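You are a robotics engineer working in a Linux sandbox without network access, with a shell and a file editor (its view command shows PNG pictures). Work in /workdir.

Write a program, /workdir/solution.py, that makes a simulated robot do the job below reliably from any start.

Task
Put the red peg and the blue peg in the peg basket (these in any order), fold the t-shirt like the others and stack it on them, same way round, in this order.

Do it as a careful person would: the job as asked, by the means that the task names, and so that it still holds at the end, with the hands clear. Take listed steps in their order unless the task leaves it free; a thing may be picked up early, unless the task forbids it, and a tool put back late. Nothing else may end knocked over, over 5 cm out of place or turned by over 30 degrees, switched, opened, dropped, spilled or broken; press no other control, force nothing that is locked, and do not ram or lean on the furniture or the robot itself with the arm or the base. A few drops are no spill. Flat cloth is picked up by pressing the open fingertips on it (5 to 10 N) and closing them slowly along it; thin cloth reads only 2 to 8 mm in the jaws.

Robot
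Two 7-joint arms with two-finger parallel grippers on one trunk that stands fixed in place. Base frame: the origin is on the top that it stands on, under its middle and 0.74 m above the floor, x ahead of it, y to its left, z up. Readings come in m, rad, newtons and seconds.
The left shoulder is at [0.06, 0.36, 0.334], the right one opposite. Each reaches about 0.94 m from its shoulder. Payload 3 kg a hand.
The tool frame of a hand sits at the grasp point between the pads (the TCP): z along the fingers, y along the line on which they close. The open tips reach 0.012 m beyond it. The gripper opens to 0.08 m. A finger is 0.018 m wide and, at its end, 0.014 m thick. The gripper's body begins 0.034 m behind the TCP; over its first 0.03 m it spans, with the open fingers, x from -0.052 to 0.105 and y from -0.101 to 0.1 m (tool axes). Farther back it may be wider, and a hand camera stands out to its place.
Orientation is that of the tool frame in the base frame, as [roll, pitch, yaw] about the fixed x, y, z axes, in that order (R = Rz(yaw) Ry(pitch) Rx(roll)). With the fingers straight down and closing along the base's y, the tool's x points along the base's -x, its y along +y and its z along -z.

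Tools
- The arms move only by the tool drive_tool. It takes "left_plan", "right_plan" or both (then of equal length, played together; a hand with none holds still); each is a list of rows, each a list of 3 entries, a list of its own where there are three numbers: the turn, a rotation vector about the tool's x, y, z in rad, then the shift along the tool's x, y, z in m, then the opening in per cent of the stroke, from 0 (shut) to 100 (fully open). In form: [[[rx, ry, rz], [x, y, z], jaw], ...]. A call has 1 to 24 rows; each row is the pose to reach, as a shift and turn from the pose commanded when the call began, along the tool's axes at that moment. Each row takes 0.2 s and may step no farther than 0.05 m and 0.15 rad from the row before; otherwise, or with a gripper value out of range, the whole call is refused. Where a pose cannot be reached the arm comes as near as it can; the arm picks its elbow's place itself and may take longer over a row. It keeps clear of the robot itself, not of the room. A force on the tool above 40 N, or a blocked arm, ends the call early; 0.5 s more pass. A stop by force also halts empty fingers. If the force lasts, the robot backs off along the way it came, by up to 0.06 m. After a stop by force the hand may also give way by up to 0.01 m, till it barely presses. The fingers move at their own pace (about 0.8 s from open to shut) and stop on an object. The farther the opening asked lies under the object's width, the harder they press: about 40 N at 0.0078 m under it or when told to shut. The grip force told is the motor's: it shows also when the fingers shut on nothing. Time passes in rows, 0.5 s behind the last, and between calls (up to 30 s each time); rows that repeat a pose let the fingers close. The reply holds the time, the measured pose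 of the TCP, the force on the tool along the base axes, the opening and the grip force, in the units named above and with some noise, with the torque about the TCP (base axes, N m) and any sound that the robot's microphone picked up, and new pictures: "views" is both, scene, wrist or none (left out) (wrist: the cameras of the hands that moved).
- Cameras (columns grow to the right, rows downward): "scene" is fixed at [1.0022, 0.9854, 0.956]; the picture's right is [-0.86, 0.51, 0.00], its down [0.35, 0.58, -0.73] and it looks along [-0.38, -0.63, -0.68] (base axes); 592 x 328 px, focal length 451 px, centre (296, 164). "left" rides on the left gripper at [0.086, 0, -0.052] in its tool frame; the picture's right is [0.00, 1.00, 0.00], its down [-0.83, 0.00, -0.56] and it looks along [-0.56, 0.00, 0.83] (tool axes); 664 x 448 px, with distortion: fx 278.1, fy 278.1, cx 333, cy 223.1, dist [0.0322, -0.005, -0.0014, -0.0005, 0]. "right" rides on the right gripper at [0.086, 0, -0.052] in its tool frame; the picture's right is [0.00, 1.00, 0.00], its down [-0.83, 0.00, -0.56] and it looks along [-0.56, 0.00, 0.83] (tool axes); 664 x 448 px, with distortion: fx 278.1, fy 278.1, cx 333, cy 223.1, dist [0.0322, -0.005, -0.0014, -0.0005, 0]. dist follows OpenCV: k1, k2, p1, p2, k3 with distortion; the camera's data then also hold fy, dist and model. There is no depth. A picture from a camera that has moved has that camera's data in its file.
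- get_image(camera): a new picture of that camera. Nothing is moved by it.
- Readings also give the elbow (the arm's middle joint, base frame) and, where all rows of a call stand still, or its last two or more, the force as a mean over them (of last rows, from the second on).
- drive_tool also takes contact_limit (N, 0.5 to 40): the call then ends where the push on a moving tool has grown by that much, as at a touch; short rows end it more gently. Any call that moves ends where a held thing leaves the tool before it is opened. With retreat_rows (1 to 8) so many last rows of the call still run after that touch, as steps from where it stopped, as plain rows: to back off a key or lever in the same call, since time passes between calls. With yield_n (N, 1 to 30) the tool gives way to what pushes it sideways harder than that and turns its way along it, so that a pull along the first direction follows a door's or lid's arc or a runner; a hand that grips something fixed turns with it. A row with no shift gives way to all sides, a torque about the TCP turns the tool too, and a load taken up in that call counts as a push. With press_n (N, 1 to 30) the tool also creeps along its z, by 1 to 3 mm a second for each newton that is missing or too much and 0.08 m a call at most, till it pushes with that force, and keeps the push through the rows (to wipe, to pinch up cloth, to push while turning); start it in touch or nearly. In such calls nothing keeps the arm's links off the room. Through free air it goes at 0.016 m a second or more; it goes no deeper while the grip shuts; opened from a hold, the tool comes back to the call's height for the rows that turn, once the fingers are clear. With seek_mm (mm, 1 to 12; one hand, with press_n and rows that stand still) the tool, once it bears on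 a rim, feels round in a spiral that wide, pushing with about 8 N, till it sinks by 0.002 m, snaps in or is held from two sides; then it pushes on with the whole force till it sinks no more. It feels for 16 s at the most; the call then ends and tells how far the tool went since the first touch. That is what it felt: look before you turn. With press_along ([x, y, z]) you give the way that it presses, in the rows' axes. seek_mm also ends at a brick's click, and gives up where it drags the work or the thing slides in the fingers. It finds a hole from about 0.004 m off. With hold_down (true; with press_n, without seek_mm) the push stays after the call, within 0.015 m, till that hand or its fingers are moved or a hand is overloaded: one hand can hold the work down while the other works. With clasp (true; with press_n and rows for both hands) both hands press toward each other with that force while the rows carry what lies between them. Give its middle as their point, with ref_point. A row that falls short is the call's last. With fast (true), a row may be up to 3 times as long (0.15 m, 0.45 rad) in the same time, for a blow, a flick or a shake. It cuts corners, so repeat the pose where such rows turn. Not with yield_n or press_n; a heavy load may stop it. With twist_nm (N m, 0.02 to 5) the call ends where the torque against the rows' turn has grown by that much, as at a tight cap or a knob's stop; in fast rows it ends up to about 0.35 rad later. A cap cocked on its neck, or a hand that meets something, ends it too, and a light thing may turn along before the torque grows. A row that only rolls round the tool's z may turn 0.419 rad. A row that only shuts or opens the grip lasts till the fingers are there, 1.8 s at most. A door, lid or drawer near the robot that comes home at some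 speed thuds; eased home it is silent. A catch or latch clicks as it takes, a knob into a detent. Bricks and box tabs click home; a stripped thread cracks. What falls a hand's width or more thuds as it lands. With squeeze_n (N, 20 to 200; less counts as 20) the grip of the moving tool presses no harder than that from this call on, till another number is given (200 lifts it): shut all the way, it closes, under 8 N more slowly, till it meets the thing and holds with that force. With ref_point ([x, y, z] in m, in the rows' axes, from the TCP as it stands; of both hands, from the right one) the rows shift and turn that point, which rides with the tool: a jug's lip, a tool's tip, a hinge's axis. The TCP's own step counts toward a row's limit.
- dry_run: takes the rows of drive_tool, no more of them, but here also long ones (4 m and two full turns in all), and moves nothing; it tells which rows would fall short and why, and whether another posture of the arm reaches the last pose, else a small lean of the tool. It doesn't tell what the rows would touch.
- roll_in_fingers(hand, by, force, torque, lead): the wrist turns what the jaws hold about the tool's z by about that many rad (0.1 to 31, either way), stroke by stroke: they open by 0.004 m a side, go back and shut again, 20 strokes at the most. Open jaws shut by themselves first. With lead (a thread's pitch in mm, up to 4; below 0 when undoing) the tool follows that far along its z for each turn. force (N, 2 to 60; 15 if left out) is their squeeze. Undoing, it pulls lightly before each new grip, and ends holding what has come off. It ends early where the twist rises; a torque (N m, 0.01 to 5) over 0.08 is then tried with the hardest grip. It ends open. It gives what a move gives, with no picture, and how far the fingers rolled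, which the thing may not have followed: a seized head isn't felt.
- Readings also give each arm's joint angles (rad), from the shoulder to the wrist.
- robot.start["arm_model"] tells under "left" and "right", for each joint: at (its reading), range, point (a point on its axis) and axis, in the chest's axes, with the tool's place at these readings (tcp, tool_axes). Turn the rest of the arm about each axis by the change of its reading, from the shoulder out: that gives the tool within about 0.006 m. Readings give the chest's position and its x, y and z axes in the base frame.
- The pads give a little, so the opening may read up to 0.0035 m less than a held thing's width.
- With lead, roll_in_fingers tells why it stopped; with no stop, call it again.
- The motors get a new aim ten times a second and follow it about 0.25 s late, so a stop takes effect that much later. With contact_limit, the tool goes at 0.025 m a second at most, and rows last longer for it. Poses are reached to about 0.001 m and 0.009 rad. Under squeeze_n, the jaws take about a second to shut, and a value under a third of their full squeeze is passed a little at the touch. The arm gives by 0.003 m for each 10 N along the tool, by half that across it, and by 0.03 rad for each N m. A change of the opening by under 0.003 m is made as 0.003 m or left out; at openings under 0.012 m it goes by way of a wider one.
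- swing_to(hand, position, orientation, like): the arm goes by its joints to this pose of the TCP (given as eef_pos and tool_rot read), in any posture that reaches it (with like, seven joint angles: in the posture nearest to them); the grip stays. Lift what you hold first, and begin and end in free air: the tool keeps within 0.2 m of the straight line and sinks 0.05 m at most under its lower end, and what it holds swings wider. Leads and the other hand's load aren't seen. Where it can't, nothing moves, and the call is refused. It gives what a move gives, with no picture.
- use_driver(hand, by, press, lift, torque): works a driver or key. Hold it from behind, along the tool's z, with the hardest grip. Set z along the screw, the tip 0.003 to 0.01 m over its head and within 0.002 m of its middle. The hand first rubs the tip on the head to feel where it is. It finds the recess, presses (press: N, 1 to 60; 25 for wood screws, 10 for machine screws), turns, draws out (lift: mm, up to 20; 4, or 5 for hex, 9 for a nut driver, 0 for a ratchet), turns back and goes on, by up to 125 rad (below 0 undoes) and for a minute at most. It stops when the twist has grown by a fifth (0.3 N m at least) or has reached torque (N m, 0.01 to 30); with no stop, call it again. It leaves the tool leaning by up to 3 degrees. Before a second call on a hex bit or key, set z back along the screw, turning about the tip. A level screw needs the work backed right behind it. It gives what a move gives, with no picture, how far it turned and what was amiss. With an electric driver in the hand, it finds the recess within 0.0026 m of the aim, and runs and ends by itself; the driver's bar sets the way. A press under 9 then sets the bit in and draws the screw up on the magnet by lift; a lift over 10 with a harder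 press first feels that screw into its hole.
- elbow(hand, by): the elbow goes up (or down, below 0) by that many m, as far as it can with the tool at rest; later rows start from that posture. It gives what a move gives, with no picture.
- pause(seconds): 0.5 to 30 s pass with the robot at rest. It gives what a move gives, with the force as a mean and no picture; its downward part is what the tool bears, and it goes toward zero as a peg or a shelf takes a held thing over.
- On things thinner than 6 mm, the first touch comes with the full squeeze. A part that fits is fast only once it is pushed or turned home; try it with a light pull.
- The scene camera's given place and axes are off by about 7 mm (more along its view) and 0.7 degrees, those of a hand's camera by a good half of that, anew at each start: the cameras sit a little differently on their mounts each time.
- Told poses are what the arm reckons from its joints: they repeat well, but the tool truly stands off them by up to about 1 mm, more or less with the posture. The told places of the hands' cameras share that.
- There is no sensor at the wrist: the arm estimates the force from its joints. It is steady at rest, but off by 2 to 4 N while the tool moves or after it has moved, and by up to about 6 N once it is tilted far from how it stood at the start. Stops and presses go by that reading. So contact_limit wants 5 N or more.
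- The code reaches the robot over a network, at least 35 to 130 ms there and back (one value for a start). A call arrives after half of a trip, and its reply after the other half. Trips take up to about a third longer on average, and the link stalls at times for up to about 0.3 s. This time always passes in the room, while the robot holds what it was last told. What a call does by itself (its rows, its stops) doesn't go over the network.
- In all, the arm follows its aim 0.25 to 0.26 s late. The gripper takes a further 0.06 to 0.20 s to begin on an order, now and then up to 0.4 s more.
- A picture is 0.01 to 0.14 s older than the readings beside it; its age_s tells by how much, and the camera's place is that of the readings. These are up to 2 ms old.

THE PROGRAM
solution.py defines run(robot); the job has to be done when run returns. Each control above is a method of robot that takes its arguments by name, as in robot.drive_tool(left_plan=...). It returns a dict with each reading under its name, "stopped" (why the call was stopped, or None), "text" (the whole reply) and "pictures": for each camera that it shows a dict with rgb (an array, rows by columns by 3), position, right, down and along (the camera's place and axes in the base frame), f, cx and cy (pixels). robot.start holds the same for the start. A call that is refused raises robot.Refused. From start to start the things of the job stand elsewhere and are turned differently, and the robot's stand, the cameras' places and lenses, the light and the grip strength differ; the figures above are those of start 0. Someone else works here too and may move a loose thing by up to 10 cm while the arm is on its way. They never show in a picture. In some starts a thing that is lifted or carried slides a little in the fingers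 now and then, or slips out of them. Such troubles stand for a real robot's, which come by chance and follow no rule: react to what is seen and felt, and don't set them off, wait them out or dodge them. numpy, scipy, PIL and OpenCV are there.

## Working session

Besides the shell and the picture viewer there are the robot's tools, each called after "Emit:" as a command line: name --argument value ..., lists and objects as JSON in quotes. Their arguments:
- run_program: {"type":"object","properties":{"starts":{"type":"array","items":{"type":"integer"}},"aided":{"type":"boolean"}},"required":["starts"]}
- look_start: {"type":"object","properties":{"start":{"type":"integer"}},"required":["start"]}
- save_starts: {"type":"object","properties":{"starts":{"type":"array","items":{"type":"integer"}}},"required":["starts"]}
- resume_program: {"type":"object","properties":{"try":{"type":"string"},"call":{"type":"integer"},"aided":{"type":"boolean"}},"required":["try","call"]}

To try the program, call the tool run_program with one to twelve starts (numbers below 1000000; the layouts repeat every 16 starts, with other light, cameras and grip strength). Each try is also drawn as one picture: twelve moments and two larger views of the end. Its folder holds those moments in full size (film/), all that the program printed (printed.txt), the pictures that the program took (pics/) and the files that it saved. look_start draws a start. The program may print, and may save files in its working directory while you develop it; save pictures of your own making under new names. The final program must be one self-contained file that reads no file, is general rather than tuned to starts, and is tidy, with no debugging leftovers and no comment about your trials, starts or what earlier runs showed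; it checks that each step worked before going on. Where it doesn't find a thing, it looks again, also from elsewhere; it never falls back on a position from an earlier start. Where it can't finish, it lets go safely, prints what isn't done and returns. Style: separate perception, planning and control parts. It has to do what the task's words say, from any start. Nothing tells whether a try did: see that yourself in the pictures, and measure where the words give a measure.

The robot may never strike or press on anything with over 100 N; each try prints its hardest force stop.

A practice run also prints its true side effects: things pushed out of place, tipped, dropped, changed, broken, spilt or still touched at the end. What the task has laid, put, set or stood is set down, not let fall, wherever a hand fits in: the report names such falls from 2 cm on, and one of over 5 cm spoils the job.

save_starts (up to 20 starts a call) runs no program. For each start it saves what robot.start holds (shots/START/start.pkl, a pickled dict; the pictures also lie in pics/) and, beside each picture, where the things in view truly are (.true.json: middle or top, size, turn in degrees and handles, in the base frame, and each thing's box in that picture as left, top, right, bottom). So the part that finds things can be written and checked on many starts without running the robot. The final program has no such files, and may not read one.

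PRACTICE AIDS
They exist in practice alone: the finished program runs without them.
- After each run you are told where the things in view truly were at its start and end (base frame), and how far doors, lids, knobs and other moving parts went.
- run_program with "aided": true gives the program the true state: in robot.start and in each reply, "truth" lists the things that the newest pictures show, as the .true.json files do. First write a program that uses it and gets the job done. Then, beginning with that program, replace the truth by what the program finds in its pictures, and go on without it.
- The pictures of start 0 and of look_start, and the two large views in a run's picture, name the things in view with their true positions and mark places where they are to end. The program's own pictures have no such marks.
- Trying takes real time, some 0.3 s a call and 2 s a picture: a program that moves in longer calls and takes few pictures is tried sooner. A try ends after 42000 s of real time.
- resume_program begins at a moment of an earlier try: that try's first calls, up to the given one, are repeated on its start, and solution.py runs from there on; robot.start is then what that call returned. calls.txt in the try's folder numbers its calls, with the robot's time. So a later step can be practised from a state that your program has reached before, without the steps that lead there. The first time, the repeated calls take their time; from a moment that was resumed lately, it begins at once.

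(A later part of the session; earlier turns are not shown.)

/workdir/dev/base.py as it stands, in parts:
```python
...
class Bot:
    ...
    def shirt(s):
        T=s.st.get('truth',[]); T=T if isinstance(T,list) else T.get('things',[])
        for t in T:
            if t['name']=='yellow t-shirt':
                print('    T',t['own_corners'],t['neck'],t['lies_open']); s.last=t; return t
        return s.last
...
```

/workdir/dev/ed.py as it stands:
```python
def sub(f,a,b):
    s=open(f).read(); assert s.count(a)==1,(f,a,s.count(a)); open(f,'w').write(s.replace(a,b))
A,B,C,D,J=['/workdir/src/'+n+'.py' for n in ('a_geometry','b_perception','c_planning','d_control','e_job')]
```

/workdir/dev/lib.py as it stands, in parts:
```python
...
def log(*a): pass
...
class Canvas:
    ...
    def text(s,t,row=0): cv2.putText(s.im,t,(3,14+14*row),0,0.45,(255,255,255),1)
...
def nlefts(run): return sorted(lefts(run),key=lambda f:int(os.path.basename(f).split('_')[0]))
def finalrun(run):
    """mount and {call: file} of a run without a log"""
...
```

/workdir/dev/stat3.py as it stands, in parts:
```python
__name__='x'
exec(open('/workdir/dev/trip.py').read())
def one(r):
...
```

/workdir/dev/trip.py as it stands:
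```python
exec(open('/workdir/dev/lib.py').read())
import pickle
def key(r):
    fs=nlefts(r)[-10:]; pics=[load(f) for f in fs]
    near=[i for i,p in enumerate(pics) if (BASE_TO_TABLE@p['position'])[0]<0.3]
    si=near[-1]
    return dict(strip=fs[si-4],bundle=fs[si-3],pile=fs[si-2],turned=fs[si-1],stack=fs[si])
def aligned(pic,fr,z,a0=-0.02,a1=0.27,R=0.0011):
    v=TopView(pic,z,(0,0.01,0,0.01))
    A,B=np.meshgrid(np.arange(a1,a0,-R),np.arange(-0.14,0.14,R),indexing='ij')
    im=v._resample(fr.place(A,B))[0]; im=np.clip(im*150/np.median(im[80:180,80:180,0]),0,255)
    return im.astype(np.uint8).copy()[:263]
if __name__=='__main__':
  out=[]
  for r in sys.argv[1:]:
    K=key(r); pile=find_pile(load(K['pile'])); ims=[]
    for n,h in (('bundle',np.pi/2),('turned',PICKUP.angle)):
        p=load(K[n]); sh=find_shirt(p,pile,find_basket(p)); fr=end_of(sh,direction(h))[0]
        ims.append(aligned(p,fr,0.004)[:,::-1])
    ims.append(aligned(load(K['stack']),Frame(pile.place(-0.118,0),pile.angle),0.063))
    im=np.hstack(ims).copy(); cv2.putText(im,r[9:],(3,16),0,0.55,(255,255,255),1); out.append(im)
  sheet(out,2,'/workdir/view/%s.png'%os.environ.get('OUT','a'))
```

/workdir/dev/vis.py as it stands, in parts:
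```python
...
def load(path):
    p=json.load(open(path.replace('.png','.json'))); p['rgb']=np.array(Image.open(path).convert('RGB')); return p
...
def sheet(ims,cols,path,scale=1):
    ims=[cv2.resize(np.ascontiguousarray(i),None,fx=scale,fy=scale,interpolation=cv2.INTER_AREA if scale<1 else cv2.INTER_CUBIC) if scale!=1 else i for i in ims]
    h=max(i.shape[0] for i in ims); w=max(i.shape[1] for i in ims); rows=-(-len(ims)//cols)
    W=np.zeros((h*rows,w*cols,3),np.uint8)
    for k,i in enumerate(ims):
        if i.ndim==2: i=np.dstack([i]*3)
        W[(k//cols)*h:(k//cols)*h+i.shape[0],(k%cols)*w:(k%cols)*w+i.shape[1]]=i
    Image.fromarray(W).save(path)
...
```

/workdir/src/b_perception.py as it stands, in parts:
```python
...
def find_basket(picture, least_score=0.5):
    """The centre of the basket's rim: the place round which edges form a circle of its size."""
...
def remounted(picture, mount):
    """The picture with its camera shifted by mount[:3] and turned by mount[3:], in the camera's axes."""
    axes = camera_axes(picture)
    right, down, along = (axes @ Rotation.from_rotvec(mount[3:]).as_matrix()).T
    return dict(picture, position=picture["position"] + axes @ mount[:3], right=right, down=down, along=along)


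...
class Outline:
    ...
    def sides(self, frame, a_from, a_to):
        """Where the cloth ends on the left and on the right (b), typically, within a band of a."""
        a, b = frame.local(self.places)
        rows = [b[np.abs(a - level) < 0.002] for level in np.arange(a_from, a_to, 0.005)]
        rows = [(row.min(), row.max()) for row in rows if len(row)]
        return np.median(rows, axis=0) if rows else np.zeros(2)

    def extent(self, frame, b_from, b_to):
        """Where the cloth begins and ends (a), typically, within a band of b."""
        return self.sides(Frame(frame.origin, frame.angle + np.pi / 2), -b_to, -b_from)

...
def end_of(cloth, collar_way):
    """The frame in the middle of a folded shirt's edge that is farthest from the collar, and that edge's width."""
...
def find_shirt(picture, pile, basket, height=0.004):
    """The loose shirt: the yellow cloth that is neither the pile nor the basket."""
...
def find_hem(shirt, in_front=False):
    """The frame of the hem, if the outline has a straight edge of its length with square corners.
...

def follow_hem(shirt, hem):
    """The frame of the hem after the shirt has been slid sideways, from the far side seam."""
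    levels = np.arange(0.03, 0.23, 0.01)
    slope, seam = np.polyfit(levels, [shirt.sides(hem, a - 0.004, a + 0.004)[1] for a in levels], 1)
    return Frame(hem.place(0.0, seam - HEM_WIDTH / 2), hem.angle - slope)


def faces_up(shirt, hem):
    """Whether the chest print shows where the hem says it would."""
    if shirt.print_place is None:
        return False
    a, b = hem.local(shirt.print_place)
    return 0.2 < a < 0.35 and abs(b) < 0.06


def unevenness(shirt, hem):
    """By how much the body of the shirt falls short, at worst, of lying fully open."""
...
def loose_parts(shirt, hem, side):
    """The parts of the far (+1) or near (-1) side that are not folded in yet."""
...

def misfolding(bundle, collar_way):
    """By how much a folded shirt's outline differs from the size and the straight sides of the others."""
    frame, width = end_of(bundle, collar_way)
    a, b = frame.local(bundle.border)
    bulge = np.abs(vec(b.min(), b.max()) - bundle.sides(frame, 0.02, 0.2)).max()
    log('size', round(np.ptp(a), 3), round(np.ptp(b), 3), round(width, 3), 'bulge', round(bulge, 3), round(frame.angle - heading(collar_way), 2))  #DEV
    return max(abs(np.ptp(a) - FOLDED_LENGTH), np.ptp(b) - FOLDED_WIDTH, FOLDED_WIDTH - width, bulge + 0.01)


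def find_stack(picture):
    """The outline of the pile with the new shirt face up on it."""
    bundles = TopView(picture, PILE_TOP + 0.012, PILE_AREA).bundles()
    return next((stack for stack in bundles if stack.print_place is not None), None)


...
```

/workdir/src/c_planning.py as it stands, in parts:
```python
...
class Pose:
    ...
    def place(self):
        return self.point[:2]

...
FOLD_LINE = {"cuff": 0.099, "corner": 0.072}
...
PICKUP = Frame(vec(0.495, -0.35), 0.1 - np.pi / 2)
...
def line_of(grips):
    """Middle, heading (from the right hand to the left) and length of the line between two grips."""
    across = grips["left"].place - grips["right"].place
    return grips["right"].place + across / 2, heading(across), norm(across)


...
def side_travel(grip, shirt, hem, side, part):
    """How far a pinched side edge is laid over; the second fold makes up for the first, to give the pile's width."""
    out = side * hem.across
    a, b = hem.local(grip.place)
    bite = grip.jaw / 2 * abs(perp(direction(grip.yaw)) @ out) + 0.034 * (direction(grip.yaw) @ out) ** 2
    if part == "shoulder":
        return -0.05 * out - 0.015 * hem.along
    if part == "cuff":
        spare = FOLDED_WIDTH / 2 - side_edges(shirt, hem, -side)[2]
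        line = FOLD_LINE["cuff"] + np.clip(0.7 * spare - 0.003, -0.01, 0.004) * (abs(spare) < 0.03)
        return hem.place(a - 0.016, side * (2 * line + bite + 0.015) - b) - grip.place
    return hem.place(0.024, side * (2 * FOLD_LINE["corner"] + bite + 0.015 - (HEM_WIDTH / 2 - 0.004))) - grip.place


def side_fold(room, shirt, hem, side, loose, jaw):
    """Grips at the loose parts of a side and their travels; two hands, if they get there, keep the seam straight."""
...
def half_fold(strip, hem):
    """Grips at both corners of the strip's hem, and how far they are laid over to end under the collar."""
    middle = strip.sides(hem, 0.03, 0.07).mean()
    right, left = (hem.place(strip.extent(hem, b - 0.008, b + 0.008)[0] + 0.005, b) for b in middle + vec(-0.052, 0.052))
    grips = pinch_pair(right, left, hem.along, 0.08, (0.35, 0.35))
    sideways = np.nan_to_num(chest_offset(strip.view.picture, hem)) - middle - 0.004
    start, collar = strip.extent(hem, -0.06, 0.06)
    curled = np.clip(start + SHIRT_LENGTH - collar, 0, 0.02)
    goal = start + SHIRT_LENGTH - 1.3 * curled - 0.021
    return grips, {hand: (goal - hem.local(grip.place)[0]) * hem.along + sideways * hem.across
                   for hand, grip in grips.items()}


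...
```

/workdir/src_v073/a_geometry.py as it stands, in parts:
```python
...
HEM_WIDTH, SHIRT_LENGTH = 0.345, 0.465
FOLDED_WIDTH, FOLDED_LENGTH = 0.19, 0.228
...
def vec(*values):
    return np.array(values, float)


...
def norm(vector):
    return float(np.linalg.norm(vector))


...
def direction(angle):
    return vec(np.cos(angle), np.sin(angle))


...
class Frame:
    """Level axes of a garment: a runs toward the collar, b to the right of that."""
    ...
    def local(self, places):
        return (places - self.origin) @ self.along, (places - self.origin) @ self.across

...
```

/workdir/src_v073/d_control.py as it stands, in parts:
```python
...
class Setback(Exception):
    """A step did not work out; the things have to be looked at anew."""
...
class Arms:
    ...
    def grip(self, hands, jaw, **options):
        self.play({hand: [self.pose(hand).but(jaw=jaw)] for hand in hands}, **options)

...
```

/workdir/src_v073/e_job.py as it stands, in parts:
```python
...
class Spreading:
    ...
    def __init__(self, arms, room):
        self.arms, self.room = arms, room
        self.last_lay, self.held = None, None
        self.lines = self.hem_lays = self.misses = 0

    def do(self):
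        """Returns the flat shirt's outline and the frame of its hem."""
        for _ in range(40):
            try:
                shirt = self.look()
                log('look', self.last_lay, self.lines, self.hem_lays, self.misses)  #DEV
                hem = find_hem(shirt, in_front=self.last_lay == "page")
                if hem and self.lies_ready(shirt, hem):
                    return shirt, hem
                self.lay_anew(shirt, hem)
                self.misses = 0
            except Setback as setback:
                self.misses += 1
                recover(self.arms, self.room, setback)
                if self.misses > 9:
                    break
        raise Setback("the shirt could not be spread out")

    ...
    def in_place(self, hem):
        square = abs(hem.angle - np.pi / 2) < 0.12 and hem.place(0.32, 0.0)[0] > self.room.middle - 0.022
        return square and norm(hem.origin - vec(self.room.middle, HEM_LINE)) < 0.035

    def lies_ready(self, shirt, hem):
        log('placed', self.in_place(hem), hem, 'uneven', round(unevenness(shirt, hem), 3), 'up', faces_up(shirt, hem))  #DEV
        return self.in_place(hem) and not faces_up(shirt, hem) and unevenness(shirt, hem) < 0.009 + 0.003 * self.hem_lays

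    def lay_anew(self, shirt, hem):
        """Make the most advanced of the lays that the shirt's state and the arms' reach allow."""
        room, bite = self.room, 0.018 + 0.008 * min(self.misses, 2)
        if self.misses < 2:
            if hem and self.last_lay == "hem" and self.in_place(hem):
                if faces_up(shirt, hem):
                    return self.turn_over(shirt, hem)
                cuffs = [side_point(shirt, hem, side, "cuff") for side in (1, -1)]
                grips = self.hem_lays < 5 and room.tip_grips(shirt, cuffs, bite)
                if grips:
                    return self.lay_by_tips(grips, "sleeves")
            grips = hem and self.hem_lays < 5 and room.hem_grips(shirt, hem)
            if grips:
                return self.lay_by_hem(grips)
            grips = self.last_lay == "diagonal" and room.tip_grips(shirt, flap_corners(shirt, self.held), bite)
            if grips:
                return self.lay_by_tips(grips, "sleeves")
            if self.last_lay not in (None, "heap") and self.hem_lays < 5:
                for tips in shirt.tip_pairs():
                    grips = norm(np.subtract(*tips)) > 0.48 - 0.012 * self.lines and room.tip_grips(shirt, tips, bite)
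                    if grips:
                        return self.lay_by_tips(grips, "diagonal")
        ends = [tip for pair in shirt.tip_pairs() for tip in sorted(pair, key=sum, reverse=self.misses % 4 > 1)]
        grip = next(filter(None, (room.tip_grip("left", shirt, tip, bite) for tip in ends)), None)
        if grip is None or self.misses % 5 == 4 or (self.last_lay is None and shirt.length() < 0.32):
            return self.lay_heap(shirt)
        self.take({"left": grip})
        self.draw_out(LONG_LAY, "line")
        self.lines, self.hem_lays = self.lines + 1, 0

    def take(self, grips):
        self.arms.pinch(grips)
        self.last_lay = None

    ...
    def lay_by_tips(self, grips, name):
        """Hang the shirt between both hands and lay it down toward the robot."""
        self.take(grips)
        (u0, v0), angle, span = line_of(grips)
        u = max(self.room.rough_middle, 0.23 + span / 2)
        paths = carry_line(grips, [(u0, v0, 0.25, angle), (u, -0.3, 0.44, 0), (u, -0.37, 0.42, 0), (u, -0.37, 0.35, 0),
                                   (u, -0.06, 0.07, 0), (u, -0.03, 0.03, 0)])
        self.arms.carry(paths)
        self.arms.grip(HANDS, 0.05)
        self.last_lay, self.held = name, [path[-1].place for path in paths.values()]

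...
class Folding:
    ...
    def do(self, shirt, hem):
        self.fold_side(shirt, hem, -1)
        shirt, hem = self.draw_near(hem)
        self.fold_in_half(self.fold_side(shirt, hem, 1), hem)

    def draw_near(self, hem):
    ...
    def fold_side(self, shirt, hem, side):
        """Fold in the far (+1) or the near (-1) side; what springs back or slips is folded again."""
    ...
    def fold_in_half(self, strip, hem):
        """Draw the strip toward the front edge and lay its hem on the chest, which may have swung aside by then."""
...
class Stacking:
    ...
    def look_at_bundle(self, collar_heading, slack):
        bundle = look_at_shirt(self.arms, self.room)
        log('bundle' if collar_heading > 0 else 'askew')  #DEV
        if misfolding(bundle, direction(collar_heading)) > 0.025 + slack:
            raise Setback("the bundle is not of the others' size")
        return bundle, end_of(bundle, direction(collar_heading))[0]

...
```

```bash
cd /workdir && python3 - <<'EOF'
exec(open('dev/ed.py').read())
sub(B,'''def follow_hem(shirt, hem):
    """The frame of the hem after the shirt has been slid sideways, from the far side seam."""
    levels = np.arange(0.03, 0.23, 0.01)
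    slope, seam = np.polyfit(levels, [shirt.sides(hem, a - 0.004, a + 0.004)[1] for a in levels], 1)
    return Frame(hem.place(0.0, seam - HEM_WIDTH / 2), hem.angle - slope)
''','''def body_axis(shirt, hem, middle_of=np.mean):
    """The frame of the hem, turned along the side seams, which need not be square to it."""
    levels = np.arange(0.03, 0.23, 0.01)
    slope, middle = np.polyfit(levels, [middle_of(shirt.sides(hem, a - 0.004, a + 0.004)) for a in levels], 1)
    return Frame(hem.place(0.0, middle), hem.angle - slope)


def follow_hem(shirt, hem):
    """The frame of the hem after the shirt has been slid sideways, from the far side seam."""
    return body_axis(shirt, hem, lambda sides: sides[1] - HEM_WIDTH / 2)


def shear(shirt, hem):
    return abs(body_axis(shirt, hem).angle - hem.angle)
''')
sub(J,'''                    return shirt, hem
                self.lay_anew''','''                    return shirt, body_axis(shirt, hem)
                self.lay_anew''')
sub(J,'''        return self.in_place(hem) and not faces_up(shirt, hem) and unevenness(shirt, hem) < 0.009 + 0.003 * self.hem_lays
''','''        flat = unevenness(shirt, hem) < 0.009 + 0.003 * self.hem_lays and shear(shirt, hem) < 0.055
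        return flat and self.in_place(hem) and not faces_up(shirt, hem)
''')
s=open(B).read(); i=s.index('def misfolding'); j=s.index('def find_stack')
open(B,'w').write(s[:i]+'''def misfolding(bundle, collar_way):
    """By how much a folded shirt passes the limits for its size, for a bulge, or for a hem laid too far or aside."""
    frame, width = end_of(bundle, collar_way)
    a, b = frame.local(bundle.border)
    end = bundle.extent(frame, -0.05, 0.05)[1]
    size = max(FOLDED_LENGTH - np.ptp(a), np.ptp(b) - FOLDED_WIDTH, FOLDED_WIDTH - width)
    bulge = np.abs(vec(b.min(), b.max()) - bundle.sides(frame, 0.02, 0.2)).max()
    aside = abs(bundle.sides(frame, end - 0.014, end - 0.005).mean() - bundle.sides(frame, 0.14, 0.19).mean())
    log('size', *np.round([np.ptp(a), np.ptp(b), width, bulge, aside], 3))  #DEV
    return max(size - 0.025, bulge - 0.015, np.ptp(a) - FOLDED_LENGTH - 0.0175, aside - 0.014)


'''+s[j:])
sub(J,'''        if misfolding(bundle, direction(collar_heading)) > 0.025 + slack:
            raise Setback("the bundle is not of the others' size")''','''        if misfolding(bundle, direction(collar_heading)) > slack:
            raise Setback("the bundle is not of the others' size and shape")''')
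sub(C," - middle - 0.004\n"," - middle - 0.001\n")
sub(C,'''    return hem.place(0.024, side * (2 * FOLD_LINE["corner"] + bite + 0.015 - (HEM_WIDTH / 2 - 0.004))) - grip.place''',
'''    corner = 2 * FOLD_LINE["corner"] + bite + 0.015 - (HEM_WIDTH / 2 - 0.004)
    return hem.place(0.027 + 0.003 * side, side * corner) - grip.place''')
sub(J,'''        self.fold_in_half(self.fold_side(shirt, hem, 1), hem)
''','''        strip = self.fold_side(shirt, hem, 1)
        if np.ptp(strip.sides(hem, 0.31, 0.38)) < FOLDED_WIDTH - 0.022:
            raise Setback("the chest is folded too narrow")
        self.fold_in_half(strip, hem)
''')
# break cycles of two-handed lays
sub(J,"self.lines = self.hem_lays = self.misses = 0","self.lines = self.tip_lays = self.hem_lays = self.misses = 0")
sub(J,'''not in (None, "heap") and self.hem_lays < 5:''','''not in (None, "heap") and self.hem_lays < 5 and self.tip_lays < 6:''')
sub(J,"self.lines, self.hem_lays = self.lines + 1, 0","self.lines, self.tip_lays, self.hem_lays = self.lines + 1, 0, 0")
sub(J,'''        self.take(grips)
        (u0, v0), angle, span = line_of(grips)''','''        self.take(grips)
        self.tip_lays += 1
        (u0, v0), angle, span = line_of(grips)''')
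EOF
cat > dev/stat4.py <<'EOF'
__name__='x'
exec(open('/workdir/dev/trip.py').read())
def one(r):
    m,room,P=finalrun(r); K=key(r); L=lambda f: remounted(load(f),m)
    fs=nlefts(r); i=fs.index(K['strip'])
    def sh(f):
        p=L(f); b=find_basket(p); return find_shirt(p,room.pile,room.basket if b is None else b)
    for k in range(3,8):
        flat=sh(fs[i-k]); hem=find_hem(flat)
        if hem and unevenness(flat,hem)<0.025: break
    body=body_axis(flat,hem)
    g0,t0=side_fold(room,flat,hem,-1,loose_parts(flat,hem,-1),0.028); g1,t1=side_fold(room,flat,body,-1,loose_parts(flat,body,-1),0.028)
    d={h:((g1[h].place+t1[h]-g0[h].place-t0[h])*1e3).round().astype(int).tolist() for h in g0 if h in g1}
    mis=[misfolding(sh(K[n]),direction(h)) for n,h in (('bundle',np.pi/2),('turned',PICKUP.angle))]
    print(r[4:],'shear %.3f'%shear(flat,hem),len(g0),len(g1),d,np.round(mis,3),'REJECT'*int(max(mis)>0),flush=True)
for r in sys.argv[1:]: one(r)
EOF
ls runs | grep -E '^0(62|63|72|73)_' | grep -v 640002 | xargs -P 2 -n 12 python3 dev/stat4.py | sort -g -k3
cat > /tmp/v.py <<'EOF'
exec(open('/workdir/dev/lib.py').read())
out=[]
for r in ('073_start912003','073_start912011'):
    m,room,P=finalrun(r); last=room.basket; lf=None
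    for c,f in P.items():
        if 'left' in f and c<520:
            b=find_basket(remounted(load(f),m))
            if b is None: continue
            if norm(b-last)>0.004:
                print(r,c,((b-last)*1e3).round())
                for g in (lf,f):
                    cv=Canvas(remounted(load(g),m),box=(0.2,0.95,-0.5,0.15),res=0.003); cv.text(f'{r[9:]} {c}'); out.append(cv.im)
            last,lf=b,f
sheet(out,6,'/workdir/view/a.png')
EOF
python3 /tmp/v.py
```

```text
start912011 shear 0.000 2 2 {'left': [0, 0], 'right': [0, 0]} [-0.01  -0.009] 
start800007 shear 0.001 2 2 {'left': [-1, -2], 'right': [0, 0]} [-0.009 -0.006] 
start640005 shear 0.003 2 2 {'left': [-3, 1], 'right': [0, 0]} [-0.006 -0.004] 
start912013 shear 0.003 1 1 {'right': [-2, 1]} [-0.011 -0.012] 
start800015 shear 0.004 2 2 {'left': [2, 9], 'right': [-1, 0]} [-0.005 -0.007] 
start800013 shear 0.005 2 2 {'left': [2, -1], 'right': [0, 0]} [ 0.001 -0.002] REJECT
start1600 shear 0.006 2 2 {'left': [-3, 1], 'right': [0, 0]} [-0.009 -0.009] 
start1606 shear 0.006 2 2 {'left': [-3, 1], 'right': [0, 0]} [0.001 0.001] REJECT
start52014 shear 0.006 2 2 {'left': [2, 7], 'right': [0, 0]} [-0.006 -0.01 ] 
start800002 shear 0.006 2 2 {'left': [4, -1], 'right': [0, 0]} [-0.002 -0.004] 
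start640008 shear 0.007 2 2 {'left': [-3, -1], 'right': [0, 0]} [-0.005 -0.008] 
start800011 shear 0.007 2 2 {'left': [-3, -1], 'right': [1, 0]} [-0.005 -0.008] 
start912003 shear 0.007 2 2 {'left': [-3, -1], 'right': [0, 0]} [0.011 0.007] REJECT
start800000 shear 0.008 2 2 {'left': [4, 1], 'right': [0, 0]} [-0.006 -0.008] 
start1604 shear 0.009 2 2 {'left': [-6, 0], 'right': [0, 0]} [-0.008 -0.007] 
start640012 shear 0.009 2 2 {'left': [-5, -1], 'right': [1, 0]} [ 0.001 -0.005] REJECT
start640014 shear 0.009 2 2 {'left': [-5, 2], 'right': [1, 0]} [-0.003 -0.002] 
start800006 shear 0.009 2 2 {'left': [-4, 1], 'right': [1, 0]} [-0.007 -0.009] 
start1611 shear 0.010 2 2 {'left': [-56, -18], 'right': [1, 0]} [-0.004 -0.004] 
start640000 shear 0.011 2 2 {'left': [-6, 1], 'right': [0, 0]} [-0.008 -0.004] 
start912029 shear 0.013 2 2 {'left': [6, -2], 'right': [-1, 0]} [-0.002 -0.001] 
start640006 shear 0.015 2 2 {'left': [-7, 2], 'right': [1, 0]} [-0.009 -0.012] 
start800005 shear 0.015 2 2 {'left': [-7, 1], 'right': [1, 0]} [-0.001 -0.007] 
start1601 shear 0.016 2 2 {'left': [-8, 1], 'right': [1, 0]} [-0.009 -0.011] 
start640013 shear 0.016 2 2 {'left': [-7, -16], 'right': [1, 0]} [0.006 0.006] REJECT
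start1613 shear 0.017 2 2 {'left': [-6, 1], 'right': [1, 0]} [-0.003 -0.004] 
start800010 shear 0.017 2 2 {'left': [8, -3], 'right': [-1, 0]} [-0.003 -0.01 ] 
start912016 shear 0.017 2 2 {'left': [-14, -25], 'right': [1, 0]} [-0.005 -0.007] 
start912002 shear 0.019 2 2 {'left': [9, -4], 'right': [-1, 0]} [-0.009 -0.012] 
start1615 shear 0.020 2 2 {'left': [-10, 0], 'right': [1, 0]} [-0.008 -0.01 ] 
start912012 shear 0.021 2 2 {'left': [-9, 2], 'right': [2, 0]} [-0.003 -0.007] 
start912014 shear 0.021 2 2 {'left': [9, -4], 'right': [-1, 0]} [-0.009 -0.01 ] 
start912008 shear 0.024 2 2 {'left': [-15, 5], 'right': [2, 0]} [-0.007 -0.011] 
start800001 shear 0.025 2 2 {'left': [-12, 5], 'right': [1, 0]} [-0.001 -0.003] 
start1610 shear 0.027 2 2 {'left': [11, 4], 'right': [-2, 0]} [-0.004 -0.011] 
start52008 shear 0.028 2 2 {'left': [19, -3], 'right': [-2, 0]} [-0.005 -0.003] 
start1605 shear 0.029 2 2 {'left': [12, -2], 'right': [-2, 0]} [-0.     0.002] REJECT
start800003 shear 0.029 2 2 {'left': [-19, -13], 'right': [2, 0]} [ 0.001 -0.002] REJECT
start800009 shear 0.031 2 2 {'left': [-19, -6], 'right': [2, 0]} [ 0.002 -0.003] REJECT
start1603 shear 0.033 2 2 {'left': [-19, -28], 'right': [2, 0]} [-0.005 -0.007] 
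start1607 shear 0.034 2 2 {'left': [-40, 5], 'right': [2, 0]} [-0.008 -0.01 ] 
start1609 shear 0.034 2 2 {'left': [-16, 3], 'right': [4, 0]} [-0.005  0.001] REJECT
start52012 shear 0.035 2 2 {'left': [-15, 1], 'right': [2, 0]} [-0.    -0.008] 
start52002 shear 0.039 2 2 {'left': [-22, 2], 'right': [2, 0]} [-0.005 -0.008] 
start912000 shear 0.047 2 2 {'left': [-23, 5], 'right': [3, 0]} [-0.007 -0.01 ] 
start912006 shear 0.082 2 2 {'left': [-37, -24], 'right': [5, 0]} [-0.007 -0.008] 
start912004 shear 0.090 2 2 {'left': [-28, -8], 'right': [5, 0]} [-0.005 -0.008] 
073_start912003 97 [-15. -10.]
073_start912011 170 [5. 5.]
073_start912011 472 [-9. 15.]
```

View /workdir/view/a.png

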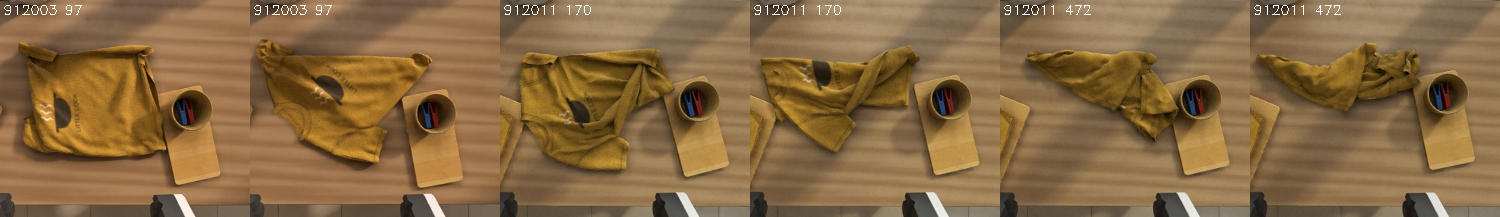

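```bash
cd /workdir; cat dev/final.sh; ls; wc -l src/* solution.py; diff -r src src_v073
```

```text
cd /workdir
cat src/*.py | grep -v '#DEV' | python3 -c "import sys,re; print(re.sub(r'\n{4,}','\n\n\n',sys.stdin.read()).rstrip())" > solution.py
python3 -m py_compile solution.py
__pycache__
dev
final_v062.py
final_v072.py
final_v073.py
pics
runs
shots
solution.py
src
src_v012
src_v029
src_v032
src_v039
src_v044
src_v047
src_v048
src_v050
src_v052
src_v058
src_v059
src_v060
src_v061
src_v062
src_v072
src_v073
start0
view
    93 src/a_geometry.py
   394 src/b_perception.py
   462 src/c_planning.py
   191 src/d_control.py
   472 src/e_job.py
  1573 solution.py
  3185 total
diff -r src/b_perception.py src_v073/b_perception.py
293,299d292
< def body_axis(shirt, hem, middle_of=np.mean):
<     """The frame of the hem, turned along the side seams, which need not be square to it."""
<     levels = np.arange(0.03, 0.23, 0.01)
<     slope, middle = np.polyfit(levels, [middle_of(shirt.sides(hem, a - 0.004, a + 0.004)) for a in levels], 1)
<     return Frame(hem.place(0.0, middle), hem.angle - slope)
< 
< 
302,306c295,297
<     return body_axis(shirt, hem, lambda sides: sides[1] - HEM_WIDTH / 2)
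< 
< 
< def shear(shirt, hem):
<     return abs(body_axis(shirt, hem).angle - hem.angle)
---
>     levels = np.arange(0.03, 0.23, 0.01)
>     slope, seam = np.polyfit(levels, [shirt.sides(hem, a - 0.004, a + 0.004)[1] for a in levels], 1)
>     return Frame(hem.place(0.0, seam - HEM_WIDTH / 2), hem.angle - slope)
370c361
<     """By how much a folded shirt passes the limits for its size, for a bulge, or for a hem laid too far or aside."""
---
>     """By how much a folded shirt's outline differs from the size and the straight sides of the others."""
373,374d363
<     end = bundle.extent(frame, -0.05, 0.05)[1]
<     size = max(FOLDED_LENGTH - np.ptp(a), np.ptp(b) - FOLDED_WIDTH, FOLDED_WIDTH - width)
376,378c365,366
<     aside = abs(bundle.sides(frame, end - 0.014, end - 0.005).mean() - bundle.sides(frame, 0.14, 0.19).mean())
<     log('size', *np.round([np.ptp(a), np.ptp(b), width, bulge, aside], 3))  #DEV
<     return max(size - 0.025, bulge - 0.015, np.ptp(a) - FOLDED_LENGTH - 0.0175, aside - 0.014)
---
>     log('size', round(np.ptp(a), 3), round(np.ptp(b), 3), round(width, 3), 'bulge', round(bulge, 3), round(frame.angle - heading(collar_way), 2))  #DEV
>     return max(abs(np.ptp(a) - FOLDED_LENGTH), np.ptp(b) - FOLDED_WIDTH, FOLDED_WIDTH - width, bulge + 0.01)
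diff -r src/c_planning.py src_v073/c_planning.py
305,306c305
<     corner = 2 * FOLD_LINE["corner"] + bite + 0.015 - (HEM_WIDTH / 2 - 0.004)
<     return hem.place(0.027 + 0.003 * side, side * corner) - grip.place
---
>     return hem.place(0.024, side * (2 * FOLD_LINE["corner"] + bite + 0.015 - (HEM_WIDTH / 2 - 0.004))) - grip.place
332c331
<     sideways = np.nan_to_num(chest_offset(strip.view.picture, hem)) - middle - 0.001
---
>     sideways = np.nan_to_num(chest_offset(strip.view.picture, hem)) - middle - 0.004
diff -r src/e_job.py src_v073/e_job.py
169c169
<         self.lines = self.tip_lays = self.hem_lays = self.misses = 0
---
>         self.lines = self.hem_lays = self.misses = 0
179c179
<                     return shirt, body_axis(shirt, hem)
---
>                     return shirt, hem
213,214c213
<         flat = unevenness(shirt, hem) < 0.009 + 0.003 * self.hem_lays and shear(shirt, hem) < 0.055
<         return flat and self.in_place(hem) and not faces_up(shirt, hem)
---
>         return self.in_place(hem) and not faces_up(shirt, hem) and unevenness(shirt, hem) < 0.009 + 0.003 * self.hem_lays
233c232
<             if self.last_lay not in (None, "heap") and self.hem_lays < 5 and self.tip_lays < 6:
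---
>             if self.last_lay not in (None, "heap") and self.hem_lays < 5:
244c243
<         self.lines, self.tip_lays, self.hem_lays = self.lines + 1, 0, 0
---
>         self.lines, self.hem_lays = self.lines + 1, 0
290d288
<         self.tip_lays += 1
325,328c323
<         strip = self.fold_side(shirt, hem, 1)
<         if np.ptp(strip.sides(hem, 0.31, 0.38)) < FOLDED_WIDTH - 0.022:
<             raise Setback("the chest is folded too narrow")
<         self.fold_in_half(strip, hem)
---
>         self.fold_in_half(self.fold_side(shirt, hem, 1), hem)
405,406c400,401
<         if misfolding(bundle, direction(collar_heading)) > slack:
<             raise Setback("the bundle is not of the others' size and shape")
---
>         if misfolding(bundle, direction(collar_heading)) > 0.025 + slack:
>             raise Setback("the bundle is not of the others' size")
```

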